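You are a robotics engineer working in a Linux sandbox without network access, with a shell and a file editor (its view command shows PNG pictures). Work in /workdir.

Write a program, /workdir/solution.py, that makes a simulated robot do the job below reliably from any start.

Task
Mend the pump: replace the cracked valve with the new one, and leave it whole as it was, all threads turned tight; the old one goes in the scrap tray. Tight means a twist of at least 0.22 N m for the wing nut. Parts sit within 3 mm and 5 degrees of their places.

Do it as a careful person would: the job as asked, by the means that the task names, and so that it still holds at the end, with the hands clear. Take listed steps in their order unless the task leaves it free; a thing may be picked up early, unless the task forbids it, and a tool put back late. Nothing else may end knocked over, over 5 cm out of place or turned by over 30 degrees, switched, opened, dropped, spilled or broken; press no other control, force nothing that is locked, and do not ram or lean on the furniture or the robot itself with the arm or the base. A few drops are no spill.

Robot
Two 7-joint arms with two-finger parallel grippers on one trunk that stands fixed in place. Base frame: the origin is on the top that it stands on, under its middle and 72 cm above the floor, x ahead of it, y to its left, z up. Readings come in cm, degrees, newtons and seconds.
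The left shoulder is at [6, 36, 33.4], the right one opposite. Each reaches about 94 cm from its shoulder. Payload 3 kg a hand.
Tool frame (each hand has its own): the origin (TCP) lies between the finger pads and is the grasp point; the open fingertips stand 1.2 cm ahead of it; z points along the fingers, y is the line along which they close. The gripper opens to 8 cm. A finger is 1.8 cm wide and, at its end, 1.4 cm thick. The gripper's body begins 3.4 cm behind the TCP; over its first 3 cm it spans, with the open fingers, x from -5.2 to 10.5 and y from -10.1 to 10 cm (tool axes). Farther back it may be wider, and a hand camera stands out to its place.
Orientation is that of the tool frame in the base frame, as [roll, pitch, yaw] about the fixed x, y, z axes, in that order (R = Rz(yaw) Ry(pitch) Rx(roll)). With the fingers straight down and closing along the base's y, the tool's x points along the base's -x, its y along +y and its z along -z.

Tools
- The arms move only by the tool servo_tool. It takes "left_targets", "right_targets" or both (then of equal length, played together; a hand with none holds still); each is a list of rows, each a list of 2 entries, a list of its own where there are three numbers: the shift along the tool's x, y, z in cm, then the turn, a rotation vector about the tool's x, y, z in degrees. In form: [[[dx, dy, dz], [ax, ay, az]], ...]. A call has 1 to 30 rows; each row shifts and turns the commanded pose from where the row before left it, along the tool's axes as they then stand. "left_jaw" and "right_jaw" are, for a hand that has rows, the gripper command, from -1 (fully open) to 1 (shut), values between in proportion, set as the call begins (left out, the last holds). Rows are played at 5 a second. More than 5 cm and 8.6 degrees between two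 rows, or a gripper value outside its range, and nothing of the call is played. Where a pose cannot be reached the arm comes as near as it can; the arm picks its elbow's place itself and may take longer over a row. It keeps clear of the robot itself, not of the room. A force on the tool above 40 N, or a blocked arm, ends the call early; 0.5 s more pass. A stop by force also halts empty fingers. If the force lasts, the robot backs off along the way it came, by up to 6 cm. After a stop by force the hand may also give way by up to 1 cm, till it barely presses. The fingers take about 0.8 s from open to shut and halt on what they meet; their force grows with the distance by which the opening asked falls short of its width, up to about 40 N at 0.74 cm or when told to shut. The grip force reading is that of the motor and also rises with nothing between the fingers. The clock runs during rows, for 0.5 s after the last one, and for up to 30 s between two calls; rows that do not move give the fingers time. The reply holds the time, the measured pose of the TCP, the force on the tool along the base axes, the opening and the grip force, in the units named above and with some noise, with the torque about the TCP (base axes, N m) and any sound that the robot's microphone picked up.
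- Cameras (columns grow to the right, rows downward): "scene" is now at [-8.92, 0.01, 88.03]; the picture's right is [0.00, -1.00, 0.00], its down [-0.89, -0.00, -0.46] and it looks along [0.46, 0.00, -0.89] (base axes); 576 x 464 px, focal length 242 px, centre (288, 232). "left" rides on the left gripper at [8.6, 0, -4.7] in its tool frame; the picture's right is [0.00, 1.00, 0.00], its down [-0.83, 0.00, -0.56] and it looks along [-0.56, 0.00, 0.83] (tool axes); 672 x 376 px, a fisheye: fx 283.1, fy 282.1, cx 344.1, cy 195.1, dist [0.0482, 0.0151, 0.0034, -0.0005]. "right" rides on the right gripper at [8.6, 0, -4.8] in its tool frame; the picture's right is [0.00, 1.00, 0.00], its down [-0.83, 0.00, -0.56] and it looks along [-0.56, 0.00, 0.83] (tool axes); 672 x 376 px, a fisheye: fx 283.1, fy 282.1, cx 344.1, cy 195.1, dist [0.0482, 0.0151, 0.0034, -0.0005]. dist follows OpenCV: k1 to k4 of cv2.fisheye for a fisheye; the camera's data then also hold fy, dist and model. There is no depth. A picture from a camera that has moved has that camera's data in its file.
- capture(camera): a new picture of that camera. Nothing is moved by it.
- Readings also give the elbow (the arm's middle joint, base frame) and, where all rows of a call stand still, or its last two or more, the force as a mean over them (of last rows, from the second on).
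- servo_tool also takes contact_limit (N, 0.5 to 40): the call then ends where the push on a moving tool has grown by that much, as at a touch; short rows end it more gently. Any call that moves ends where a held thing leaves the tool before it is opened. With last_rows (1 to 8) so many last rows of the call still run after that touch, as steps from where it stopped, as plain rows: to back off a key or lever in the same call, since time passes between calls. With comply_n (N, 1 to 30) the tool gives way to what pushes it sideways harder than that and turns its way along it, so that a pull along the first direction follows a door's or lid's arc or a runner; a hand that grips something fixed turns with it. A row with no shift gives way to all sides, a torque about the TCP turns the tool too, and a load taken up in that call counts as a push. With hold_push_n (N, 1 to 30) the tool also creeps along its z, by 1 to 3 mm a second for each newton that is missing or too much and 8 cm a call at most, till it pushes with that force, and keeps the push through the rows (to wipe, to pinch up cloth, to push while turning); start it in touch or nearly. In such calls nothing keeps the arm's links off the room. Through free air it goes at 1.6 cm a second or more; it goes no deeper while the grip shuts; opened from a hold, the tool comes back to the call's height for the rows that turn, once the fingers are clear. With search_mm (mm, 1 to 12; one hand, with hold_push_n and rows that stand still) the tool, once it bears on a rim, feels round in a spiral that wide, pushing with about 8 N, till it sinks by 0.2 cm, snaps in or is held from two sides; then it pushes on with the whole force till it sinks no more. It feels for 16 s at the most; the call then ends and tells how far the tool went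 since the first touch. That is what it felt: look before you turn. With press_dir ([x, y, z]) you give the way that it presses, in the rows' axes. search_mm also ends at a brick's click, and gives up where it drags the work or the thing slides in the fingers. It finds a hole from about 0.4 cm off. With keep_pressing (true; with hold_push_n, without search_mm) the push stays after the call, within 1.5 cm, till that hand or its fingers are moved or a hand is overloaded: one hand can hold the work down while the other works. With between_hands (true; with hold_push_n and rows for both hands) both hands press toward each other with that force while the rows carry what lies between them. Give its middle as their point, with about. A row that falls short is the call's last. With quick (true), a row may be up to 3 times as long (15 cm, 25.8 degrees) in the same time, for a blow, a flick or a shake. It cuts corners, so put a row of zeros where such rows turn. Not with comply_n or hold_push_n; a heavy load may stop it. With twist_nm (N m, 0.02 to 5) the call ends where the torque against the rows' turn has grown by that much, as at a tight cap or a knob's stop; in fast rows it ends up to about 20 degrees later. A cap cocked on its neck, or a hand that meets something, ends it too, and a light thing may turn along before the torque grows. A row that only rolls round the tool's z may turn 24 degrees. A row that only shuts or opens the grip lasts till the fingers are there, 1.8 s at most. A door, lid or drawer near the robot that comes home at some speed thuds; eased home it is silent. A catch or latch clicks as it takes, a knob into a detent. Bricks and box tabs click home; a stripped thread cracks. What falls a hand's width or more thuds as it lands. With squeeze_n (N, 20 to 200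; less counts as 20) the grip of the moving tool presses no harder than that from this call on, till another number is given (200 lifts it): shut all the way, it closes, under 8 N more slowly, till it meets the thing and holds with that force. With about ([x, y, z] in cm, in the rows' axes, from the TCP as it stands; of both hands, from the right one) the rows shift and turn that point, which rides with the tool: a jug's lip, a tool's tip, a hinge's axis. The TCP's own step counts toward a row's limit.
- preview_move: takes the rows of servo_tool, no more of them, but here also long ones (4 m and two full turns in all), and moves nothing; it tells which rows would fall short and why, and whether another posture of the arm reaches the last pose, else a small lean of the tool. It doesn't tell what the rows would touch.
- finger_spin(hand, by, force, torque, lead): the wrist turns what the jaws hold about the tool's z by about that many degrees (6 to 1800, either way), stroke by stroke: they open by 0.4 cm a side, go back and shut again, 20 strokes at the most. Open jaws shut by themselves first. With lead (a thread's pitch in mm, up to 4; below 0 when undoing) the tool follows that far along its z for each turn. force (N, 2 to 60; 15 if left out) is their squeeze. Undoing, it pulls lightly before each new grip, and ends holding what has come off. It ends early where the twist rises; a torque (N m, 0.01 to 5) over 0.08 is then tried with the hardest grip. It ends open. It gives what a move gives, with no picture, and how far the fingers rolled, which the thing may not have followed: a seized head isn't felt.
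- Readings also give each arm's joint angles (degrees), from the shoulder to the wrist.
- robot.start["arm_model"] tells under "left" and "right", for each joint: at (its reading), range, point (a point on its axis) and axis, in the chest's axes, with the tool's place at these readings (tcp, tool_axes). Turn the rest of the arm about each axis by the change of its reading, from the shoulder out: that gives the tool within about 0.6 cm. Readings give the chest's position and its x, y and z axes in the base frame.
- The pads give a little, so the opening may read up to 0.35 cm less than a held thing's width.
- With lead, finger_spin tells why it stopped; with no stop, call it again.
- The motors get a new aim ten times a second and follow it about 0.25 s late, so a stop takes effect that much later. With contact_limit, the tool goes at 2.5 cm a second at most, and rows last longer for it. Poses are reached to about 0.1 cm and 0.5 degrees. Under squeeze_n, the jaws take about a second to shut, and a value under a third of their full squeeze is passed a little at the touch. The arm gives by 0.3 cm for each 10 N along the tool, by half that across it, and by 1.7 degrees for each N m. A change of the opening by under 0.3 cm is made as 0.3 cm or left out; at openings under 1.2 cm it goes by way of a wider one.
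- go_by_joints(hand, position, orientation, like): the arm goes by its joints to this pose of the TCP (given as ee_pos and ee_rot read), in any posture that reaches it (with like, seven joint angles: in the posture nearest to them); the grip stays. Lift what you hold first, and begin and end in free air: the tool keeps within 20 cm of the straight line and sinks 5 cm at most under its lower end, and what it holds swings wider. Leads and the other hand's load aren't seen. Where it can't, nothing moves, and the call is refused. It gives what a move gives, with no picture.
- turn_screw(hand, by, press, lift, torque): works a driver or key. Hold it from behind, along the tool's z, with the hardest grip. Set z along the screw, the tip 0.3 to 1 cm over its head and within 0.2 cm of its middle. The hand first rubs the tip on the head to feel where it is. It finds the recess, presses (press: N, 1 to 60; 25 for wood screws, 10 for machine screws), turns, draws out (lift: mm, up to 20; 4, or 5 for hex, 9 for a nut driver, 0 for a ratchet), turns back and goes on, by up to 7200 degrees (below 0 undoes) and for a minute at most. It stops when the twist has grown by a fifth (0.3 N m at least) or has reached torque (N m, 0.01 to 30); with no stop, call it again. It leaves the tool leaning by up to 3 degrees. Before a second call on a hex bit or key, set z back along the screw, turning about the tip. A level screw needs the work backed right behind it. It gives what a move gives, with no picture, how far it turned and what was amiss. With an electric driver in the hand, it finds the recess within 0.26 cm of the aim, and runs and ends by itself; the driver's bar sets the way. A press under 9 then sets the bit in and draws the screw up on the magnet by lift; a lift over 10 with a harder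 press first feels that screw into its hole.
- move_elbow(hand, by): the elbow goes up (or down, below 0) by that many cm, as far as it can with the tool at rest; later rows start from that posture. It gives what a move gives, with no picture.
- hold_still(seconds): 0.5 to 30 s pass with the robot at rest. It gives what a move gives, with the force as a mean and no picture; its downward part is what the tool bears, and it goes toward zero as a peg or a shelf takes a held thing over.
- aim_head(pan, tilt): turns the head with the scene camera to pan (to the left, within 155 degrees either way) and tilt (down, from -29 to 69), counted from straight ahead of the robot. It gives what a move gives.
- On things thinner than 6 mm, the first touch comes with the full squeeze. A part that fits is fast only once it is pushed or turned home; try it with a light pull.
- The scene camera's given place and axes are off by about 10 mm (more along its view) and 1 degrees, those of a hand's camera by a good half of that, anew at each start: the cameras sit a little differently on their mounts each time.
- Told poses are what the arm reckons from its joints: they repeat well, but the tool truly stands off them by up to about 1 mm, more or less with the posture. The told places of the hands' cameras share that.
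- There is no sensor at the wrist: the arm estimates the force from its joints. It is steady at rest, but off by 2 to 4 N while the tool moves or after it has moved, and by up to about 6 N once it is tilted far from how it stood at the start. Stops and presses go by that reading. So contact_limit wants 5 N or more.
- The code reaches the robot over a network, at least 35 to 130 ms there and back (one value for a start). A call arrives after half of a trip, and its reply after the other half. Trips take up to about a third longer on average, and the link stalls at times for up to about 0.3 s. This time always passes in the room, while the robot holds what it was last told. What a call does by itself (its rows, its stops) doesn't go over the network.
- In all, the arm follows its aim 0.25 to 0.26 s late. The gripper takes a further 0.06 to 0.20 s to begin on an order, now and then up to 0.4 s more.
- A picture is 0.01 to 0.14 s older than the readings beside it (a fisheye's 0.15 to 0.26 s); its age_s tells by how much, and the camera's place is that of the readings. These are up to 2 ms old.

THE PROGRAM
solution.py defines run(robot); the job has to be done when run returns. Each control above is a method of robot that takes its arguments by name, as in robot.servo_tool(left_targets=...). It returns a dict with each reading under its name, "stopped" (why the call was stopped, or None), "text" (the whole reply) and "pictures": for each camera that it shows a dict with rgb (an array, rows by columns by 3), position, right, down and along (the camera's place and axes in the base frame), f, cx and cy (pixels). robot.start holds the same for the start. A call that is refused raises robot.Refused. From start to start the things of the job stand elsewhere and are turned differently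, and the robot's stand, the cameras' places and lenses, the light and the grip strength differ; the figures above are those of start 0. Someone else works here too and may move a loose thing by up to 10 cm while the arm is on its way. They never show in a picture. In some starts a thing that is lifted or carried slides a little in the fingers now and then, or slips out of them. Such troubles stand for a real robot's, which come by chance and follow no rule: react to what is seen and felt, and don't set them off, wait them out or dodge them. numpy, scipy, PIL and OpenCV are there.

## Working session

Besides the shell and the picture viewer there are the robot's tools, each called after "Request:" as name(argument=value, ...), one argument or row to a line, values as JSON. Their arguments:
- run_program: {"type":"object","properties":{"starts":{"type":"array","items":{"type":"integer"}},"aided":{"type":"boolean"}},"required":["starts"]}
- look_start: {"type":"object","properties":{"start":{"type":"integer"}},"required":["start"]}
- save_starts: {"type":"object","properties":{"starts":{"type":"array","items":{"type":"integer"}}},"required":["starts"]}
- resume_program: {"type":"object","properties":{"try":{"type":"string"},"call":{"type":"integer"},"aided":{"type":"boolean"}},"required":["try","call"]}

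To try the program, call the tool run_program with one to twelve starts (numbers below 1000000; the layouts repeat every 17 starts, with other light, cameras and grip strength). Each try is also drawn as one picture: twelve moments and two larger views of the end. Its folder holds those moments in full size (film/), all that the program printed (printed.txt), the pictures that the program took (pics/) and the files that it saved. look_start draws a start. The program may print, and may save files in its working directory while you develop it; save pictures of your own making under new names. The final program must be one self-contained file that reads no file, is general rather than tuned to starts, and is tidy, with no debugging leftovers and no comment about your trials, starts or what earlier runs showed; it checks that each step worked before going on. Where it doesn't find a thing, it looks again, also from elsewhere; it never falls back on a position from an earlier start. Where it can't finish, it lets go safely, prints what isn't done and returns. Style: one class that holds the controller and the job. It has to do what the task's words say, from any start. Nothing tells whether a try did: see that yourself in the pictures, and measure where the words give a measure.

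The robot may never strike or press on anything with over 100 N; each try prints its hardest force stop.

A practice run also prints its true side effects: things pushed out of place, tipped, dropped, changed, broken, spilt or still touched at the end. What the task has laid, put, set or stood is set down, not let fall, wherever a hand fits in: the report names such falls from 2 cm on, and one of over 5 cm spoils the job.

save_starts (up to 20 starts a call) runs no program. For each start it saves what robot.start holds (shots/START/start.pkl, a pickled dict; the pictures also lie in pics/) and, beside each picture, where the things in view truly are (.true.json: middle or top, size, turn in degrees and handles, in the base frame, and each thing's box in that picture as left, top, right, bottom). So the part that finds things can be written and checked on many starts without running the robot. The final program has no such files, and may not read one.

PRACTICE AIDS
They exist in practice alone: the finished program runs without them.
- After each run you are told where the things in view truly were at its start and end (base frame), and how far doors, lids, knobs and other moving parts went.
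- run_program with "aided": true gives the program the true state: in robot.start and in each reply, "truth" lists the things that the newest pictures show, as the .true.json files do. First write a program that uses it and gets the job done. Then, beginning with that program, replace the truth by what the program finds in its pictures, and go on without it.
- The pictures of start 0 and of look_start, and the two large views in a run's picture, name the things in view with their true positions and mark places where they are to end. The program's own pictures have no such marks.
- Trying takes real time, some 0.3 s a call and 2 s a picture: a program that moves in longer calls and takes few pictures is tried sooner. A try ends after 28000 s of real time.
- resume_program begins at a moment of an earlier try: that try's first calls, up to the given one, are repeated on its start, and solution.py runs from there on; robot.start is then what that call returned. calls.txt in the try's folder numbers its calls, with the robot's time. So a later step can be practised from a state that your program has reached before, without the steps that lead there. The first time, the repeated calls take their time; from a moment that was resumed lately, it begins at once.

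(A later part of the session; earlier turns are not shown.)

```bash
cd /workdir; cat dev/s.sh; K=new dev/s.sh 029_start167 "put in the new valve" "END" 60 230 | head -70
```

```text
#!/bin/bash
# s.sh run "from step text" "to step text" [n] [w]: compact log between two step headings
awk -v a="=== $2" -v b="=== $3" 'on&&index($0,b)==1{exit} index($0,a)==1{on=1} on' /workdir/runs/$1/log.txt | grep -v "locate\|pump \[\|hold_still\|load exp\|go_by\|set_jaws<\|move<rise" | sed -e 's/ scrap\[.*//; s/, /,/g; s/  */ /g; s/ g[0-9.]* q\[[^]]*\]//; s/.right_jaw.: /jaw/; s/.contact_limit.: /lim/; s/ cpu [0-9.]*//; s/approach<approach<//; s/stops so far.*//; s/(right hand)//; s/the commanded.*//' | awk -v k="${K:-nut}" '/^ view_/{o=" " $1; for(i=3;i<=NF;i++) if(index($i,k)==1) o=o " " $i; print o; next} {print}' | head -${4:-40} | cut -c1-${5:-150}
=== put in the new valve (snap_168) t=253.0 cpu=29
#170 261.4 pick 30 {jaw-0.75} p[1.91,-56.43,15.84] r[179.7,-35.6,124.5] F[1.0,-0.3,-0.4] Tz0.0 w6.97 
#171 263.5 pick 6 {jaw-0.75} p[-3.84,-52.73,7.09] r[179.7,-39.8,105.5] F[-1.0,0.3,0.7] Tz-0.1 w6.97 
#178 271.6 pick 5 {jaw-0.75} p[-4.48,-52.77,6.96] r[179.7,-39.8,99.5] F[1.7,-1.1,1.0] Tz-0.01 w6.97 
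 reach [ -5.11 -48.98 2.35] yaw 279 lean [-0. 40.] room 1.4 of 1267
 view_183 new[0.3,22.4,1.1]/-159/0
 sight new valve NONE 
 sight new valve NONE upset
 reach NONE of 9 best room -9.0
#185 283.2 outlooks 30 {jaw-0.74} p[-11.34,-54.01,47.97] r[180.0,0.0,-140.5] F[0.3,-0.7,-0.7] Tz0.12 w6.97 
#186 284.6 outlooks 4 {jaw-0.74} p[-11.23,-53.98,33.95] r[179.9,0.0,-140.7] F[-0.9,0.4,1.0] Tz0.27 w6.97 
 reach [-11.3 -54.05 34. ] yaw 39 lean [ 0. -0.] room 1.7 of 9
 view_191 new[0.3,22.4,1.1]/-159/0
 sight new valve NONE upset
#193 295.2 outlooks 30 {jaw-0.74} p[-2.2,-55.16,47.96] r[179.8,0.2,16.9] F[0.5,1.1,1.5] Tz0.14 w6.97 
#194 298.1 outlooks 12 {jaw-0.74} p[0.34,-54.74,33.99] r[-180.0,0.2,-45.6] F[-0.2,-0.3,1.5] Tz0.13 w6.97 
 reach [ 0.48 -54.7 34. ] yaw 134 lean [-0. -0.] room 3.0 of 9
 view_199 new[0.3,22.4,1.1]/-159/0
 sight new valve NONE upset
#201 310.9 outlooks 30 {jaw-0.74} p[-5.05,-56.45,47.49] r[-179.8,0.0,133.4] F[-0.8,2.2,-0.9] Tz0.06 w6.97 
#202 317.3 outlooks 29 {jaw-0.74} p[29.87,-14.44,32.03] r[180.0,0.2,-10.1] F[-1.5,0.6,1.2] Tz0.09 w6.97 
 reach [ 29.88 -14.39 32. ] yaw 170 lean [-0. -0.] room 4.0 of 9
 view_205 new[0.3,22.4,1.1]/-159/0
 sight new valve NONE upset
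#207 324.3 outlooks 10 {jaw-0.74} p[28.06,2.07,31.95] r[-179.9,-0.2,-60.0] F[0.9,-0.5,0.3] Tz-0.01 w6.97 
 reach [28. 2.07 32. ] yaw 120 lean [-0. -0.] room 4.0 of 9
 view_210 new[0.3,22.4,1.1]/-159/0
 sight new valve [ 0.66 22.71 0. ] yaw 25 tilt 0 
 reach NONE of 1267 best room -1.1
 view_212 new[0.3,22.4,1.1]/-159/0
 sight new valve [ 0.67 22.74 0. ] yaw 25 tilt 0 
 reach NONE of 1267 best room -1.2
 view_214 new[0.3,22.4,1.1]/-159/0
 sight new valve [ 0.68 22.73 0. ] yaw 19 tilt 0 
#216 338.6 reach 13 {jaw-0.74} p[36.03,-26.0,41.99] r[180.0,-0.2,-135.2] F[-0.5,-0.2,-0.1] Tz0.03 w6.97 
 reach [ 36. -26. 42.] yaw 45 lean [0. 0.] room 4.0 of 16
#219 347.1 pick 30 {'left_jaw': -0.75} p[-1.97,19.05,6.18] r[-179.8,-50.3,55.2] F[0.8,0.2,-0.5] Tz0.18 w7.0 left joints allow a turn about the tool's z of: [130.0,-110.0]
#220 347.9 pick 1 {'left_jaw': -0.75} p[-1.98,19.02,6.18] r[-179.8,-50.1,55.3] F[1.4,-0.2,-0.5] Tz0.21 w7.0 left joints allow a turn about the tool's z of: [130.0,-110.0]
 reach [ 0.68 -22.73 2.35] yaw 125 lean [ 0. 50.] room 0.3 of 1267
#225 352.7 move<take<pick 2 p[-0.66,20.93,4.2] r[-179.9,-50.2,55.3] F[1.3,-1.1,-0.6] Tz0.43 w7.0 left joints allow a turn about the tool's z of: [220.0,-120.0]
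#226 354.5 take<pick<bring 3 {lim12} p[0.73,22.63,2.41] r[-179.9,-50.1,54.8] F[1.4,-1.0,-0.2] Tz0.36 w7.0 left joints allow a turn about the tool's z of: [0.0,-20.0]
#227 355.6 take<pick<bring 1 {'left_jaw': 1.0} p[0.74,22.63,2.41] r[179.6,-49.9,55.1] F[1.4,-1.6,-0.6] Tz0.36 w2.49 left joints allow a turn about the tool's z of: [20.0,-20.0]
 reach NONE of 1530 best room 3.3
!!! RuntimeError('the arm has no clear way there') ['bring:1475','put_aside:1281','reach:861']
#229 377.7 back_off<<module><_run_code 1 p[0.74,22.75,6.13] r[179.6,-49.9,55.1] F[1.4,-0.1,-2.7] Tz0.14 w2.49 left joints allow a turn about the tool's z of: [210.0,-120.0]
=== put in the new valve (snap_229) t=377.7 cpu=70
 reach NONE of 1530 best room 3.3
!!! RuntimeError('the arm has no clear way there') ['bring:1475','put_aside:1281','reach:861']
#230 398.6 back_off<<module><_run_code 1 p[0.73,22.73,6.21] r[179.6,-49.9,55.2] F[1.3,-0.3,-3.4] Tz0.04 w2.49 left joints allow a turn about the tool's z of: [210.0,-120.0]
=== put in the new valve (snap_230) t=398.6 cpu=90
 reach NONE of 1530 best room 3.3
!!! RuntimeError('the arm has no clear way there') ['bring:1475','put_aside:1281','reach:861']
#231 419.7 back_off<<module><_run_code 1 p[0.73,22.73,6.21] r[179.6,-49.9,55.2] F[1.2,-0.4,-3.2] Tz0.05 w2.49 left joints allow a turn about the tool's z of: [210.0,-120.0]
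=== put in the new valve (snap_231) t=419.7 cpu=111
 reach NONE of 1530 best room 3.3
!!! RuntimeError('the arm has no clear way there') ['bring:1475','put_aside:1281','reach:861']
#232 440.3 back_off<<module><_run_code 1 p[0.73,22.73,6.21] r[179.6,-49.9,55.2] F[1.4,-0.3,-3.1] Tz0.04 w2.49 left joints allow a turn about the tool's z of: [210.0,-120.0]
=== put in the new valve (snap_232) t=440.3 cpu=131
 reach NONE of 1530 best room 3.3
!!! RuntimeError('the arm has no clear way there') ['bring:1475','put_aside:1281','reach:861']
```

```bash
cd /workdir && grep -n "===\|!!!" runs/029_start162/log.txt | tail -12; awk '/=== tighten/{p=1} /=== put in the plunger/{p=0} p' runs/029_start162/log.txt | grep -E "===|!!!|wring|crank|seat " | cut -c1-210 | tail -70
```

```text
248:=== put in the barrel (snap_207) t=322.5 cpu=34
292:=== put in the far nut (snap_240) t=366.6 cpu=42
335:=== run the far nut down (snap_274) t=405.0 cpu=45
355:=== put in the near nut (snap_288) t=441.4 cpu=47
389:=== run the near nut down (snap_313) t=470.8 cpu=50
412:=== tighten the near nut (snap_330) t=529.8 cpu=51
445:=== tighten the far nut (snap_357) t=563.6 cpu=52
468:!!!  RuntimeError('the far nut is not down on the yoke') ['tighten:1455', 'run_down:1425']
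470:=== tighten the far nut (snap_374) t=590.8 cpu=54
570:=== tighten the near nut (snap_443) t=697.3 cpu=62
596:=== put in the plunger (snap_463) t=721.0 cpu=63
654:=== clear the hand (snap_507) t=773.8 cpu=69
=== tighten the near nut (snap_330) t=529.8 cpu=51
      seat near nut [ -0.01   0.02  -0.73  -0.03  -0.   -49.09]
#339 542.2 wring<tighten<go 3  p[11.82, 8.51, 20.44] r[179.8, -0.1, 34.0] F[0.1, 1.4, 0.6] Tz0.22 w1.5 g45.2 q[  59   -6   24  146    3   40 -134]  
#340 543.5 wring<tighten<go 3  p[11.81, 8.53, 20.44] r[179.8, 0.0, 27.9] F[0.8, -0.1, 1.8] Tz0.25 w1.5 g45.2 q[  59   -6   24  146    3   40 -128]  
#341 544.8 wring<tighten<go 3  p[11.81, 8.55, 20.42] r[179.9, 0.0, 21.9] F[-0.1, 0.2, 0.3] Tz0.26 w1.52 g44.9 q[  58   -6   24  146    4   40 -122]  
#342 546.1 wring<tighten<go 3  p[11.82, 8.56, 20.42] r[180.0, 0.0, 16.1] F[-1.7, 3.3, 0.4] Tz0.32 w1.52 g44.6 q[  58   -6   25  146    4   39 -116]  
#343 547.3 wring<tighten<go 3  p[11.81, 8.57, 20.41] r[-179.8, 0.1, 10.3] F[-3.0, 5.4, 0.9] Tz0.33 w1.52 g45.3 q[  58   -6   25  146    4   39 -111]  
#344 548.6 wring<tighten<go 3  p[11.84, 8.59, 20.42] r[-179.9, -0.2, 4.1] F[-1.8, 5.1, 0.5] Tz0.27 w1.54 g45.0 q[  57   -6   26  146    4   39 -104]  
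#345 549.8 wring<tighten<go 3  p[11.83, 8.6, 20.42] r[-179.9, -0.1, -2.2] F[-1.8, 5.7, 0.3] Tz0.21 w1.56 g44.9 q[ 57  -6  26 146   4  39 -98]  
#346 551.1 wring<tighten<go 3  p[11.8, 8.61, 20.47] r[180.0, 0.0, -8.0] F[-1.7, 4.5, -1.1] Tz0.26 w1.6 g44.6 q[ 56  -6  26 146   4  39 -92]  
#347 552.3 wring<tighten<go 3  p[11.85, 8.61, 20.47] r[-180.0, -0.4, -14.1] F[0.5, 5.2, -0.1] Tz0.06 w1.6 g44.8 q[ 56  -6  27 146   3  39 -86]  
#348 553.5 wring<tighten<go 3  p[11.89, 8.63, 20.46] r[-180.0, -0.3, -20.3] F[-0.6, 4.8, -1.1] Tz0.07 w1.58 g44.7 q[ 55  -6  27 146   4  40 -80]  
#349 554.8 wring<tighten<go 3  p[11.93, 8.61, 20.46] r[180.0, -0.3, -26.0] F[-0.7, 4.6, -0.1] Tz0.22 w1.56 g44.9 q[ 55  -6  28 146   4  40 -74]  
#350 556.0 wring<tighten<go 3  p[11.93, 8.61, 20.46] r[180.0, -0.3, -31.9] F[1.4, 5.0, -0.5] Tz0.25 w1.58 g45.0 q[ 55  -6  28 146   4  40 -68]  
#351 557.3 wring<tighten<go 3  p[11.94, 8.61, 20.46] r[-180.0, -0.3, -37.8] F[4.8, 4.6, 0.0] Tz0.2 w1.58 g44.7 q[ 54  -6  29 146   4  40 -62]  
#352 558.5 wring<tighten<go 3  p[11.94, 8.61, 20.46] r[180.0, -0.3, -43.9] F[2.6, 4.7, -1.3] Tz0.26 w1.58 g45.8 q[ 54  -6  29 146   4  40 -56]  
#353 559.8 wring<tighten<go 3  p[11.94, 8.61, 20.46] r[-180.0, -0.3, -49.8] F[2.7, 2.0, 0.4] Tz0.41 w1.58 g45.1 q[ 53  -6  29 145   4  40 -51]  
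#354 561.4 set_jaws<wring<tighten 1 {'right_jaw': 0.2} p[11.94, 8.61, 20.45] r[-180.0, -0.3, -49.8] F[-0.1, 0.3, -1.3] Tz0.07 w3.18 g0.1 q[ 53  -6  29 146   4  40 -51]  
#355 562.5 move<rise<wring 2  p[11.82, 8.52, 24.45] r[-179.9, -0.3, -50.2] F[-0.2, 0.7, -1.3] Tz-0.15 w3.18 g0.1 q[ 54 -11  29 144   7  46 -52]  
      seat near nut [   0.1     0.07   -0.74    0.06   -0.04 -106.62]
=== tighten the far nut (snap_357) t=563.6 cpu=52
      seat far nut [ -0.17   0.29  -0.02   0.03  -0.01 -27.23]
#368 583.2 crank<run_down<tighten 30 {'contact_limit': 28} p[14.56, 19.87, 21.68] r[-179.6, 10.0, -86.1] F[-1.0, 3.8, -1.3] Tz-0.04 w0.0 g34.2 q[ 75   8   6 130   2  32 -14]  
#369 585.9 crank<run_down<tighten 10 {'contact_limit': 28} p[12.12, 18.88, 21.69] r[-179.6, 9.9, -86.0] F[0.6, 1.2, -1.8] Tz0.02 w0.0 g35.1 q[ 76   6   8 133   1  32 -12]  
      seat far nut [ -0.27   0.29  -0.02   0.    -0.02 -37.1 ]
!!!  RuntimeError('the far nut is not down on the yoke') ['tighten:1455', 'run_down:1425']
=== tighten the far nut (snap_374) t=590.8 cpu=54
      seat far nut [  0.43   0.35  -0.71  -0.02  -0.05 -40.34]
#383 606.5 crank<run_down<tighten 30 {'contact_limit': 28} p[13.99, 19.77, 21.69] r[-179.6, 9.9, -86.3] F[1.1, 3.7, -0.9] Tz-0.11 w0.0 g35.0 q[ 76   8   5 130   2  32 -14]  
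#384 608.9 crank<run_down<tighten 9 {'contact_limit': 28} p[11.45, 19.4, 21.66] r[-179.6, 9.9, -86.3] F[3.8, 0.0, -0.6] Tz0.05 w0.0 g35.3 q[ 78   7   7 132   1  32 -10]  
      seat far nut [  0.41   0.31  -0.71  -0.01  -0.02 -64.9 ]
      seat far nut [ -0.26   0.24  -0.01  -0.02   0.03 -58.84]
#397 628.4 crank<run_down<tighten 30 {'contact_limit': 28} p[13.27, 18.86, 21.57] r[-180.0, 10.0, -85.9] F[4.4, 4.4, 0.1] Tz0.0 w0.0 g34.5 q[ 74   6   8 132   2  31 -14]  
#398 630.9 crank<run_down<tighten 9 {'contact_limit': 28} p[10.78, 18.66, 21.58] r[179.9, 10.0, -85.9] F[2.0, 1.3, -2.5] Tz0.03 w0.0 g34.6 q[ 75   6  10 134   2  31 -11]  
      seat far nut [  0.35   0.3   -0.72  -0.01  -0.03 -34.03]
      seat far nut [  0.35   0.32  -0.71  -0.02  -0.03 -33.74]
#411 650.4 crank<run_down<tighten 30 {'contact_limit': 28} p[14.51, 20.14, 21.7] r[179.9, 10.0, -86.5] F[1.7, 2.9, -2.4] Tz-0.1 w0.0 g34.9 q[ 75   8   6 130   3  32 -15]  
#412 653.0 crank<run_down<tighten 10 {'contact_limit': 28} p[11.99, 19.39, 21.69] r[179.9, 9.9, -86.5] F[3.9, -0.5, -1.9] Tz0.03 w0.0 g34.9 q[ 76   7   7 132   2  32 -12]  
      seat far nut [  0.29   0.29  -0.72  -0.02  -0.02 -61.52]
      seat far nut [  0.24   0.33  -0.71  -0.    -0.02 -60.62]
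#425 672.8 crank<run_down<tighten 30 {'contact_limit': 28} p[13.47, 19.4, 21.68] r[-179.7, 10.2, -86.1] F[4.9, 2.9, -0.6] Tz-0.02 w0.0 g34.9 q[ 73   7   9 132   1  32 -13]  
#426 675.5 crank<run_down<tighten 10 {'contact_limit': 28} p[10.53, 19.05, 21.66] r[-179.8, 10.0, -85.9] F[2.7, -1.4, -1.9] Tz-0.04 w0.0 g34.6 q[ 74   6  11 133   0  31 -10]  
      seat far nut [  0.22   0.27  -0.73   0.01  -0.04 -52.71]
      seat far nut [  0.21   0.32  -0.73   0.02  -0.03 -51.28]
#439 693.7 crank<run_down<tighten 30 {'contact_limit': 28} p[14.26, 22.41, 21.67] r[-179.6, 10.4, -86.2] F[-4.4, 9.2, -1.7] Tz-0.2 w0.0 g34.6 q[ 75  11   6 125   1  33 -13] STOP stopped in row 22 (right hand): 
      seat far nut [  0.2    0.33  -0.71   0.04  -0.05 -91.67]
=== tighten the near nut (snap_443) t=697.3 cpu=62
      seat near nut [   0.09    0.03   -0.73    0.06   -0.   -105.27]
#453 709.6 wring<tighten<go 3  p[11.93, 8.6, 20.42] r[-179.5, 0.1, -21.5] F[-0.1, 4.6, 0.2] Tz0.23 w1.52 g45.4 q[ 70  -5  12 146   2  39 -77]  
#454 710.8 wring<tighten<go 3  p[11.95, 8.59, 20.42] r[-179.6, 0.0, -27.6] F[-0.3, 4.9, -0.9] Tz0.37 w1.56 g45.0 q[ 70  -5  13 146   2  39 -71]  
#455 712.0 wring<tighten<go 3  p[11.97, 8.58, 20.41] r[-179.5, 0.0, -34.2] F[2.2, 3.3, 0.9] Tz0.26 w1.58 g44.5 q[ 69  -5  14 146   2  39 -64]  
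#456 713.3 wring<tighten<go 3  p[11.93, 8.61, 20.42] r[-179.7, 0.2, -39.9] F[0.0, 5.7, 0.0] Tz0.1 w1.6 g45.1 q[ 69  -5  14 146   2  39 -59]  
#457 714.5 wring<tighten<go 3  p[11.96, 8.59, 20.41] r[-179.7, 0.3, -46.0] F[0.7, 4.1, 0.7] Tz0.06 w1.58 g45.4 q[ 68  -5  14 146   2  39 -53]  
#458 715.8 wring<tighten<go 3  p[11.97, 8.58, 20.41] r[-179.8, 0.1, -51.7] F[-0.9, 5.8, -0.7] Tz0.17 w1.58 g44.7 q[ 68  -5  15 146   2  39 -47]  
#459 717.0 wring<tighten<go 3  p[11.97, 8.58, 20.41] r[-179.8, 0.2, -57.5] F[-0.4, 4.6, -0.8] Tz0.57 w1.58 g44.5 q[ 67  -5  15 146   2  39 -42]  
#460 718.9 set_jaws<wring<tighten 1 {'right_jaw': 0.2} p[11.98, 8.57, 20.4] r[-179.8, 0.2, -57.6] F[-0.2, 1.0, -1.4] Tz0.07 w3.18 g0.0 q[ 67  -5  15 146   2  39 -42]  
#461 719.9 move<rise<wring 2  p[11.89, 8.5, 24.34] r[-179.8, 0.2, -58.1] F[1.4, -0.2, -2.4] Tz-0.13 w3.18 g0.1 q[ 67 -10  15 144   4  46 -42]  
      seat near nut [   0.12    0.07   -0.73    0.04   -0.08 -113.97]
```

```bash
cd /workdir && K=nut dev/s.sh 029_start162 "put in the far nut" "tighten the near nut" 120 170 | grep -v "settle\|#.* reach\|#.* approach"
```

```text
=== put in the far nut (snap_240) t=366.6 cpu=42
#242 371.8 pick 14 {jaw-0.38} p[31.85,-5.21,7.44] r[179.5,-0.4,-81.7] F[-2.2,0.9,0.1] Tz0.1 w5.52 
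 reach [31.96 -5.06 1.5 ] yaw 99 lean [0. 0.] room 2.1 of 236
 view_245 nut[32.1,-5.1,1.2]/100/0 nut[36.1,1.9,1.2]/82/0
 sight far nut [31.97 -5.08 0. ] yaw 99 tilt 0 
#247 375.8 move<take<pick 2 p[32.01,-5.11,4.46] r[180.0,0.0,-81.3] F[-0.9,0.2,-0.8] Tz0.1 w5.52 
#248 377.6 take<pick<bring 3 {lim12} p[31.96,-5.12,1.52] r[179.9,-0.2,-81.3] F[-0.3,0.7,0.0] Tz0.1 w5.52 
#249 378.9 take<pick<bring 1 {jaw1.0} p[31.95,-5.13,1.52] r[179.9,-0.2,-81.3] F[-0.4,0.8,-0.1] Tz0.11 w1.5 
#252 384.6 insert 14 p[11.88,21.36,25.14] r[-179.9,-0.5,-25.7] F[1.9,2.1,-2.0] Tz-0.07 w1.5 
 reach [11.97 21.33 21.14] yaw 155 lean [-0.09 0.2 ] room 1.1 of 144
 view_255 nut[11.9,21.4,24.9]/154/1 nut[36.1,1.9,1.2]/82/0
 load moved in hand by [-0. 0.07 -0.07 -0.9 -0.59 0.29]
#256 387.4 move<lower<insert 2 p[11.96,21.26,22.86] r[-179.5,-0.4,-25.2] F[0.8,1.7,-0.4] Tz0.14 w1.5 
 view_258 nut[12.0,21.3,22.6]/154/0 nut[36.1,1.9,1.2]/82/0
 load moved in hand by [-0. 0.01 0.01 -0.1 0.01 1.25]
#267 397.4 lower<insert<bring 6 {lim7} p[12.03,21.41,21.86] r[-178.9,-0.8,-24.2] F[1.1,1.5,0.6] Tz0.1 w1.5 STOP stopped in row 5 : the force on the tool changed by as muc
#268 400.1 lower<insert<bring 1 {'hold_push_n': 8,'search_mm': 3,'press_dir': [-0.013962180339145272,0.019195571109972748,0.9997182540945919]} p[11.99,21.35,21.14] r[-179
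 view_270 nut[12.0,21.4,20.8]/155/0 nut[36.1,1.9,1.2]/82/0
 load moved in hand by [-0. -0.04 -0.03 0.81 -0.19 -0.57]
#272 403.8 move<let_go<lower 3 p[11.94,21.33,25.16] r[-179.3,-0.4,-24.2] F[1.3,1.5,-2.2] Tz-0.17 w3.3 
 view_274 nut[12.0,21.4,20.8]/155/0 nut[36.1,1.9,1.2]/82/0
 seat far nut [ 0.02 0.13 0.01 -0.03 -0.02 65.04]
=== run the far nut down (snap_274) t=405.0 cpu=45
 reach [ 9.77 22.97 21.64] yaw 94 lean [ 0. -10.] room 1.2 of 216
 view_279 nut[12.0,21.4,20.8]/155/0 nut[36.1,1.9,1.2]/82/0
 seat far nut [ 0.09 0.14 0. 0.01 0. 64.43]
#282 416.9 move<dip<run_down 4 {lim10} p[13.08,23.56,21.65] r[180.0,10.1,-86.0] F[1.4,1.9,2.9] Tz0.2 w0.0 
#283 427.7 crank<run_down<go 30 {lim10} p[10.64,19.03,21.63] r[180.0,10.0,-86.0] F[1.4,1.4,-0.1] Tz0.09 w0.0 
#284 437.9 crank<run_down<go 30 {lim10} p[10.62,23.36,21.57] r[180.0,10.1,-86.0] F[-3.1,1.0,0.1] Tz-0.04 w0.0 STOP stopped in row 29 : the force on the tool changed by as
#285 439.2 leave_nut<run_down<go 3 p[10.53,23.39,25.62] r[180.0,10.1,-85.9] F[-0.3,1.4,-0.8] Tz-0.17 w0.0 
 view_288 nut[12.0,21.4,20.5]/-120/0 nut[36.1,1.9,1.2]/82/0
 seat far nut [ 0.32 0.1 -0.72 0.03 -0.05 -30.02]
=== put in the near nut (snap_288) t=441.4 cpu=47
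#290 446.8 pick 17 {jaw-0.38} p[36.08,1.86,7.7] r[-179.9,-0.3,-98.0] F[-0.5,0.9,0.8] Tz-0.01 w5.5 
 reach [35.98 1.96 1.5 ] yaw 82 lean [0. 0.] room 2.1 of 236
 view_293 nut[12.0,21.4,20.5]/-120/0 nut[36.1,1.9,1.2]/82/0
 sight near nut [35.97 1.98 0. ] yaw 81 tilt 0 
#294 449.7 move<take<pick 2 p[36.01,1.99,4.44] r[-179.9,0.1,-98.9] F[1.4,1.0,0.5] Tz0.16 w5.5 
#295 451.5 take<pick<bring 3 {lim12} p[35.92,2.01,1.53] r[-179.9,0.1,-98.9] F[0.8,0.9,0.6] Tz0.15 w5.5 
#296 452.8 take<pick<bring 1 {jaw1.0} p[35.91,2.01,1.54] r[-179.9,0.1,-98.9] F[0.7,0.9,0.6] Tz0.15 w1.5 
#299 458.6 insert 17 p[11.85,8.53,25.22] r[179.7,-0.2,-95.8] F[1.1,1.8,-2.1] Tz-0.06 w1.5 
 reach [11.76 8.56 21.16] yaw 84 lean [ 0.1 -0.11] room 2.8 of 144
 view_302 nut[12.0,21.4,20.5]/-120/0 nut[11.9,8.5,24.9]/84/1
 load moved in hand by [ 0. 0.07 -0.04 -0.37 -0.09 -0.13]
#303 461.3 move<lower<insert 2 p[11.83,8.62,22.9] r[-179.5,-0.2,-95.8] F[-0.6,0.5,0.2] Tz-0.02 w1.5 
 view_305 nut[12.0,21.4,20.5]/-120/0 nut[11.9,8.6,22.6]/84/1
 load moved in hand by [ 0. 0.02 0.03 0. -0.31 1.15]
#307 465.7 lower<insert<bring 6 {lim7} p[11.96,8.62,21.19] r[-179.5,-0.2,-94.9] F[1.1,0.2,0.9] Tz0.15 w1.5 STOP stopped in row 6 : the force on the tool changed by as muc
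 view_309 nut[12.0,21.4,20.5]/-120/0 nut[12.0,8.6,20.8]/85/0
 load moved in hand by [ 0. 0. -0.02 -0.04 -0.36 -0.07]
#311 469.6 move<let_go<lower 2 p[11.83,8.64,25.24] r[-179.6,-0.2,-94.9] F[0.8,0.6,-3.5] Tz-0.23 w3.3 
 view_313 nut[12.0,21.4,20.5]/-120/0 nut[12.0,8.6,20.8]/85/0
 seat near nut [ 0.04 -0.01 0.01 -0.01 -0.03 -6.24]
=== run the near nut down (snap_313) t=470.8 cpu=50
 reach [ 9.64 10.39 21.5 ] yaw 94 lean [-0. 0.] room 1.1 of 216
 view_318 nut[12.0,21.4,20.5]/-120/0 nut[12.0,8.6,20.8]/85/0
 seat near nut [ 0.04 0.02 0.02 0.02 -0.01 -5.14]
#321 480.3 move<dip<run_down 4 {lim10} p[9.16,8.83,21.49] r[180.0,0.0,-85.6] F[0.6,1.9,0.5] Tz0.03 w0.0 
#322 491.1 crank<run_down<go 30 {lim10} p[14.55,8.38,21.49] r[179.9,-0.3,-86.2] F[0.7,-0.6,-0.6] Tz-0.07 w0.0 
#323 501.8 crank<run_down<go 30 {lim10} p[9.24,8.72,21.5] r[179.9,-0.4,-86.2] F[-0.2,-3.6,0.8] Tz-0.04 w0.0 
#324 512.5 crank<run_down<go 30 {lim10} p[14.56,8.54,21.49] r[179.9,-0.2,-86.2] F[-0.1,4.6,-1.1] Tz-0.11 w0.0 
#325 523.3 crank<run_down<go 30 {lim10} p[9.19,8.7,21.47] r[179.9,-0.4,-86.2] F[-0.7,-0.1,-1.2] Tz0.11 w0.0 
#326 526.1 crank<run_down<go 30 {lim10} p[11.91,10.83,21.5] r[179.9,-0.3,-86.2] F[1.3,-0.2,-1.2] Tz-0.02 w0.0 STOP stopped in row 6 : the force on the tool changed by as 
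#327 527.5 leave_nut<run_down<go 3 p[11.86,10.75,25.57] r[179.9,-0.3,-86.2] F[-0.5,1.7,-0.9] Tz-0.19 w0.0 
 view_330 nut[12.0,21.4,20.5]/-120/0 nut[12.0,8.6,20.1]/40/0
 seat near nut [ 0.09 0.02 -0.72 0.07 -0.04 -48.41]
```

```bash
cd /workdir && cat src/c_arm.py; cat dev/t3.py; cat dev/off.py
```

```text
# -------------------------------------------------------------------------------------------- arm

SHOULDER, LEFT_SHOULDER = np.array([6.0, -36.0, 0.0]), np.array([6.0, 36.0, 0.0])
LINKS = ((0, 33.4, 0), (0, 0, -90), (0, 31.6, 90), (8.25, 0, 90), (-8.25, 38.4, -90), (0, 0, 90), (8.8, 0, 90))
JOINT_SIGN, JOINT_ZERO = np.array([1, 1, 1, -1, 1, -1, 1]), np.array([0, 0, 0, 0, 0, 180, 45])
FLANGE = pose(z=20.7, rz=135)
MIRROR = np.diag([1.0, -1.0, 1.0, 1.0])
# The arm's hull as rows of balls: link (8 is the hand), first centre, last centre, radius, number
HULL = (
    (0, (0, 0, 3), (0, 0, 12), 6.6, 3), (0, (-9, -3, 3), (-9, 3, 3), 6.4, 2), (0, (-5, -3, 3), (-5, 3, 3), 6.4, 2),
    (1, (0, 0, -19), (0, 0, -13), 5.6, 2), (1, (0, -1.8, -9.7), (0, -7.4, 0), 5.6, 4),
    (1, (0, -3, 0), (0, -1, -5), 5.6, 2), (2, (0, 0, 7.4), (0, -13, 0), 5.6, 5), (2, (0, 0, 3), (0, -5, 1), 5.6, 2),
    (2, (0, -16, 0), (0, -19, 0), 5.6, 2), (3, (0, 0, -10), (8.25, 5.6, 0), 5.6, 5),
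    (3, (8.25, 2, 0), (4, 1, -5), 5.6, 2), (4, (0, 0, 5.6), (-8.25, 10, 0), 5.6, 5), (4, (0, 0, 2), (-4, 5, 1), 5.6, 2),
    (5, (0, 0, -26), (0, 0, -22), 5.6, 2), (5, (0, 3, -18), (0, 3, -18), 5.4, 1),
    (5, (0, 6.5, -14), (0, 9, -5), 3.8, 4), (5, (0, 5.5, 0), (0, 8, 0), 5.2, 2), (6, (0, 0, 0), (8.8, 0, 0), 5.1, 4),
    (6, (8.8, 3.9, 0), (8.8, 3.9, 0), 4.8, 1), (7, (0, 0, 4), (0, 0, 7.5), 4.6, 2),
    (7, (3.3, 3.3, 8.3), (5.5, 5.5, 8.5), 2.5, 2), (8, (0, -7.7, -5.9), (0, 7.7, -5.9), 2.7, 9),
    (8, (0, -7.5, -8.2), (0, 7.5, -8.2), 3.1, 7), (8, (-3.9, 0, -5.2), (-3.9, 0, -7), 2.4, 2),
    (8, (9.2, 0, -5.8), (9.2, 0, -5.8), 2.3, 1), (8, (3.5, 0, -8.7), (7, 0, -6.9), 1.0, 4))
BALL_LINK = np.concatenate([[link] * count for link, *_, count in HULL])
BALL_CENTRE = np.concatenate([np.linspace(first, last, count) for _, first, last, _, count in HULL])
BALL_RADIUS = np.concatenate([[radius] * count for *_, radius, count in HULL])
BALL_CORNERS = unit(np.array([v for v in block(*[(-1, 0, 1)] * 3) if v.any()]))
MAST = [drum(5, 0, 6.5), drum(4, 6, 9), block((-9.5, 7.6), (-2.6, 2.6), (8.3, 11.3)),
        apply(pose(-1, 0, 11, ry=-11.5), drum(1.8, 0, 66, sides=12))]


def sided(hand, frame):
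    """A pose as it is for the right hand, or mirrored for the left one."""
    return frame if hand == 'right' else MIRROR @ frame @ MIRROR


def link_frames(joints):
    """The frames of the right arm's foot, seven links and tool, for any array of joint readings."""
    angles = np.radians(np.asarray(joints, float) * JOINT_SIGN + JOINT_ZERO)
    frames = [np.broadcast_to(pose(*SHOULDER), (*angles.shape[:-1], 4, 4))]
    for (across, along, bend), angle in zip(LINKS, np.moveaxis(angles, -1, 0)):
        turn = np.zeros_like(frames[0]) + np.eye(4)
        turn[..., 0, 0] = turn[..., 1, 1] = np.cos(angle)
        turn[..., 0, 1], turn[..., 1, 0], turn[..., 2, 3] = -np.sin(angle), np.sin(angle), along
        frames.append(frames[-1] @ pose(x=across, rx=bend) @ turn)
    return np.stack([*frames, frames[-1] @ FLANGE], -3)


def ball_centres(frames):
    return apply(frames[..., BALL_LINK, :, :], BALL_CENTRE[:, None])[..., 0, :]


def tips_height(hand):
    """The height of the lowest corner of the fingertips."""
    return apply(hand, [(-0.95, 0, 1.2), (0.95, 0, 1.2)])[:, 2].min()


def body_height(hand):
    """The height of the lowest point of the hand's body."""
    return (apply(hand, BALL_CENTRE)[:, 2] - BALL_RADIUS)[BALL_LINK == 8].min()


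def follow(joints, targets, limits, rounds):
    """The joints with which each arm reaches its target by the least motion, and whether it does."""
    for _ in range(rounds):
        frames = link_frames(joints)
        tool, axes = frames[:, 8], frames[:, 1:8, :3, 2] * JOINT_SIGN[:, None]
        slopes = np.concatenate([np.cross(axes, tool[:, None, :3, 3] - frames[:, 1:8, :3, 3]) / 20, axes], 2)
        turn = Rotation.from_matrix(targets[:, :3, :3] @ np.swapaxes(tool[:, :3, :3], 1, 2))
        error = np.c_[(targets - tool)[:, :3, 3] / 20, turn.as_rotvec()]
        step = (slopes @ np.linalg.solve(np.swapaxes(slopes, 1, 2) @ slopes + 1e-3 * np.eye(6), error[..., None]))[..., 0]
        step *= 0.4 / np.abs(step).max(1, keepdims=True).clip(0.4)
        joints = (joints + np.degrees(step)).clip(limits[:, 0] + 3, limits[:, 1] - 3)
    return joints, np.linalg.norm(error, axis=1) < 0.01


def heading(frame):
    """The yaw that hand_at would have been given for this pose of the hand."""
    return bearing(frame[:3, 1]) - 90


def rough_posture(frame):
    """Joints near those that reach this pose with the elbow up."""
    toward = bearing(apply(frame, (0, 0, -20)) - SHOULDER)
    return [toward, 15, 0, 135, 0, 30, (toward - heading(frame) + 225) % 360 - 225]


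def wrist_strain(frame):
    """A cost that grows as the last joint would near an end of its range in this pose."""
    return ((rough_posture(frame)[6] + 45) / 125) ** 4


def straight(start, end, step=4.0, turn=8.0):
    """The poses of a straight move, one for each row."""
    spin = twist(inv(start) @ end)[3:]
    count = max(np.linalg.norm((end - start)[:3, 3]) / step, np.linalg.norm(spin) / turn, 1)
    return [pose(*part * (end - start)[:3, 3]) @ start @ pose(0, 0, 0, *part * spin)
            for part in np.linspace(0, 1, int(np.ceil(count)) + 1)[1:]]


def descent(goal, height):
    return [up(goal, rest) for rest in np.linspace(height, 0, int(height / 4) + 2)]


def run_in(goal):
    """The hand's poses as it comes to a grip along its fingers."""
    return [goal @ pose(z=-rest) for rest in (6, 3, 0)]


def stroke(frame, grip, turn, step):
    """The hand's poses as it turns a thing clockwise."""
    return [frame @ pose(rz=-angle) @ grip for angle in range(0, turn + 1, step)]


def orbit(hand, turns):
    """The hand's poses as the shut fingertips circle a nut's hub; turn 0 lies toward the hand's yaw."""
    angles = np.linspace(0, 2 * np.pi, 361)
    rim = np.c_[np.cos(angles), np.sin(angles)]
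    path = np.sign(rim.round(6)) * (0.9, 1.4) + 1.25 * rim
    run = np.r_[0, np.cumsum(np.linalg.norm(np.diff(path, axis=0), axis=1))]
    points = np.transpose([np.interp(np.mod(turns, 1), run / run[-1], side) for side in (*path.T, 0 * run)])
    return [pose(*shift) @ hand for shift in apply(pose(rz=heading(hand)), points)]


def swing_over(start, end, turn, height, bulge):
    """The poses of a move round the shoulder: up to a height, across with a bulge ahead, and down.
    The hand's yaw changes by turn on the way across; its lean is reckoned from the shoulder."""
    def numbers(frame, yaw):
        x, y, z = frame[:3, 3] - SHOULDER
        outward = pose(rz=bearing((x, y)))
        lean = twist(inv(outward) @ frame @ inv(hand_at((0, 0, 0), yaw)) @ outward)[3:]
        return np.r_[np.hypot(x, y), np.arctan2(y, x), z, yaw, lean]

    first, last = numbers(start, heading(start)), numbers(end, heading(start) + turn)
    first[2], last[2] = max(first[2], height), max(last[2], height)
    length = np.linalg.norm((last - first)[:3] * (1, max(first[0], last[0]), 1)) + 2 * bulge
    path = [start]
    for part in np.linspace(0, 1, int(max(length / 4, (abs(turn) + np.linalg.norm((last - first)[4:])) / 8)) + 2):
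        radius, angle, z, yaw, *lean = first + part * (last - first)
        outward = np.degrees(angle)
        frame = pose(*SHOULDER, rz=outward) @ pose(radius, 0, z, *lean) @ hand_at((0, 0, 0), yaw - outward)
        path += straight(path[-1], pose(x=bulge * np.sin(np.pi * part)) @ frame, 4.9, 8.5)
    return path[1:] + straight(path[-1], end)


def skin(corners, spacing):
    """Points all over the surface of a convex thing."""
    points = []
    for triangle in corners[ConvexHull(corners).simplices]:
        count = int(np.linalg.norm(triangle - triangle[[1, 2, 0]], axis=1).max() / spacing) + 1
        shares = np.array([(i, j, count - i - j) for i in range(count + 1) for j in range(count + 1 - i)])
        points.append(shares @ triangle / count)
    points = np.concatenate(points)
    return points[np.unique((points / (0.6 * spacing)).round(), axis=0, return_index=True)[1]]


MAST_SURFACE = cKDTree(np.concatenate([skin(corners, 1.0) for corners in MAST]))
exec(open('/workdir/dev/off.py').read())
import re
def at_snap(run,n):
    m=mender(); s=L(f'/workdir/runs/{run}/snap_{n}.pkl'); m.__dict__.update(s)
    ls=[l for l in open(f'/workdir/runs/{run}/log.txt') if re.match(r'#\d+ [\d.]+ .* p\[',l) and int(l.split()[0][1:])<=n]; l=ls[-1]
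    g=lambda k:[float(x) for x in re.search(rf' {k}\[([^]]*)\]',l).group(1).replace(',',' ').split()]
    vs=sorted((int(re.search(r'view_(\d+)',p).group(1)),p) for p in glob.glob(f'/workdir/runs/{run}/view_*.pkl')); d=L([p for k,p in vs if k<=n][-1])
    m.state={'right_ee_pos':g('p'),'right_ee_rot':g('r'),'right_joint angles':g('q'),'left_joint angles':d['ql'],'right_grip_width':float(re.search(r' w([\d.]+)',l).group(1))}
    return m
if __name__=='__main__':
  for run,n in (('019_start103',191),('019_start113',179)):
    m=at_snap(run,n); print(twist(m.tool),heading(m.tool),m.joints,m.room(m.joints[None],m.width,()))
    target=hand_at((17.4,-2.5,8.35),100)
    for h in (12,19,26,33):
      for b in (0,12):
        w=swing_over(m.tool,target,wrap(100-heading(m.tool)),h,b); print(h,b,m.rehearse(m.joints[None],[w],m.width)[0].round(1))
"""offline: the real class on saved pictures"""
exec(open('/workdir/dev/lib.py').read()); exec(open('/workdir/src/d_job.py').read())
LAST=[]
_locate=locate
def locate(*a):
    t=time.time(); r=_locate(*a); LAST.append((r,time.time()-t)); return r
def last():
    (T,sc,sh),t=LAST[-1]; return f'{twist(T)[[0,1,2,5]].round(2)} tilt {tilt_of(T):.1f} sc {sc:.2f} sh {sh:.2f} {t:.1f}s'
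class Still:
    def __init__(s,start): s.start=start
    def capture(s,camera): return {}
    def hold_still(s,**k): return {}
_m=None
def mender(st=None):
    global _m
    import copy
    if _m is None: _m=PumpMender(Still(L('/workdir/shots/0/start.pkl')))
    m=copy.copy(_m); m.mounts={'scene':np.eye(4),'right':np.eye(4)}; m.table_tints={}; m.places={}; m.fitted=list(_m.fitted)
    if st: m.state=dict(st)
    return m
def from_view(path):
    v,d=V(path); m=mender(); m.__dict__.update(d['state']); T=d['tool']
    m.state={'right_ee_pos':T[:3,3],'right_ee_rot':Rotation.from_matrix(T[:3,:3]).as_euler('xyz',degrees=True),'right_joint angles':d['q'],'left_joint angles':d['ql'],'right_grip_width':d['width'],'pictures':{d['name']:d['lens']}}
    return m,m.look(d['name']),d
def from_shot(i):
    m=mender(L(f'/workdir/shots/{i}/start.pkl')); d=things(i); view=m.find_pump(); rough=m.places['foot']; exact=pose(*d['pump plunger']['centre'][:2],rz=90); m.place_pump(exact)
    seen,true=(unit(apply(inv(view.camera)@f,(0,0,12))) for f in(rough,exact)); turn=pose(0,0,0,*np.degrees(np.cross(seen,true)))
    return m,view._replace(camera=view.camera@turn),d
```

```bash
cd /workdir && sed -n 1,45p runs/029_start167/log.txt | grep -v "hold_still\|^#" | cut -c1-200; grep -n "preview" runs/029_start167/log.txt | cut -c1-260 | tail -8
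```

```text
=== find the things (snap_0) t=0.0 cpu=1
   view_1 scene new[0.3,22.4,1.1]/-159/0 barrel[8.9,15.0,12.6]/-90/0 plunger[12.0,15.0,17.9]/-90/0 nut[12.0,21.4,20.1]/-90/0 nut[12.0,8.6,20.1]/-90/0 scrap[17.1,-4.4,0.4]/-5/0
      locate ? span (26, 36, 0) -> [12.09 16.39 -0.    0.   -0.01 89.88] score 0.50 share 0.89 cpu 1.3
      reach [10.72 12.63 34.  ] yaw 70 lean [-0.  0.] room 4.0 of 9 cpu 0.3
   view_10 right new[0.3,22.4,1.1]/-159/0 barrel[8.9,15.0,12.6]/-90/0 plunger[12.0,15.0,17.9]/-90/0 nut[12.0,21.4,20.1]/-90/0 nut[12.0,8.6,20.1]/-90/0 scrap[17.1,-4.4,0.4]/-5/0 tray[17.1,-4.4,1.1]/-5/
      locate ? span (6, 6, 2.4) -> [13.34 14.58  1.66 -0.82 -0.54 89.47] score 0.35 share 0.81 cpu 0.8
      reach [17.1  13.21 34.  ] yaw 160 lean [0. 0.] room 4.0 of 9 cpu 0.3
   view_15 right new[0.3,22.4,1.1]/-159/0 barrel[8.9,15.0,12.6]/-90/0 plunger[12.0,15.0,17.9]/-90/0 nut[12.0,21.4,20.1]/-90/0 nut[12.0,8.6,20.1]/-90/0 scrap[17.1,-4.4,0.4]/-5/0 tray[17.1,-4.4,1.1]/-5/
      locate ? span (6, 6, 2.4) -> [12.47 16.39  1.76  0.48 -0.6  89.68] score 0.34 share 0.78 cpu 0.8
      reach [14.16 12.76 34.  ] yaw 115 lean [-0.  0.] room 4.0 of 9 cpu 0.3
   view_20 right new[0.3,22.4,1.1]/-159/0 barrel[8.9,15.0,12.6]/-90/0 plunger[12.0,15.0,17.9]/-90/0 nut[12.0,21.4,20.1]/-90/0 nut[12.0,8.6,20.1]/-90/0 scrap[17.1,-4.4,0.4]/-5/0 tray[17.1,-4.4,1.1]/-5/
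      locate ? span (6, 6, 2.4) -> [13.32 15.66  1.62 -0.35 -1.03 89.59] score 0.42 share 0.84 cpu 0.8
      calibrated [11.98 15.03  0.   -0.   -0.   89.14] mount [ 0.9  -0.87  1.35  0.12  0.66  0.83]
      locate ? span (33, 45, 0) -> [ 32.35  36.5    9.32  -0.02  -0.   106.41] score 0.91 share 0.97 cpu 0.5
      sight leaflet [33.66 36.88  0.  ] yaw 106 tilt 0 
      locate ? span (33, 45, 0) -> [ -5.13 -48.96   0.66   0.    -0.    -3.  ] score 0.59 share 0.54 cpu 0.1
      sight new valve [ -5.11 -48.98   0.  ] yaw -135 tilt 0 
      locate ? span (33, 45, 0) -> [ 16.9   -3.84   1.02   0.    -0.   174.59] score 0.67 share 0.85 cpu 0.9
      sight tray [17.11 -4.25  0.  ] yaw 175 tilt 0 
=== take out the plunger (snap_20) t=24.0 cpu=8
      reach [11.98 15.03 24.8 ] yaw 89 lean [0. 0.] room 1.3 of 6 cpu 0.2
   view_25 right new[0.3,22.4,1.1]/-159/0 barrel[8.9,15.0,12.6]/-90/0 plunger[12.0,15.0,17.9]/-90/0 nut[12.0,21.4,20.1]/-90/0 nut[12.0,8.6,20.1]/-90/0 scrap[17.1,-4.4,0.4]/-5/0 tray[17.1,-4.4,1.1]/-5/
      pump [11.95 15.05 -0.   -0.   -0.   89.13] 
      reach [ 42.03 -29.98  14.9 ] yaw 80 lean [-0.  -0.1] room 3.5 of 306 cpu 0.6
   view_38 right new[0.3,22.4,1.1]/-159/0 barrel[8.9,15.0,12.6]/-90/0 plunger[42.0,-30.0,12.0]/-99/0 nut[12.0,21.4,20.1]/-90/0 nut[12.0,8.6,20.1]/-90/0 scrap[17.1,-4.4,0.4]/-5/0 tray[17.1,-4.4,1.1]/-5
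      load expected at [ 42.04 -30.     3.93  -0.07   0.08  80.33]
      locate ? span (0, 0, 0) -> [-0.02  0.09  0.02  0.07 -0.23  1.96] score 0.33 share 0.71 cpu 0.6
      load moved in hand by [-0.02  0.09  0.02  0.06 -0.22 -1.29]
```

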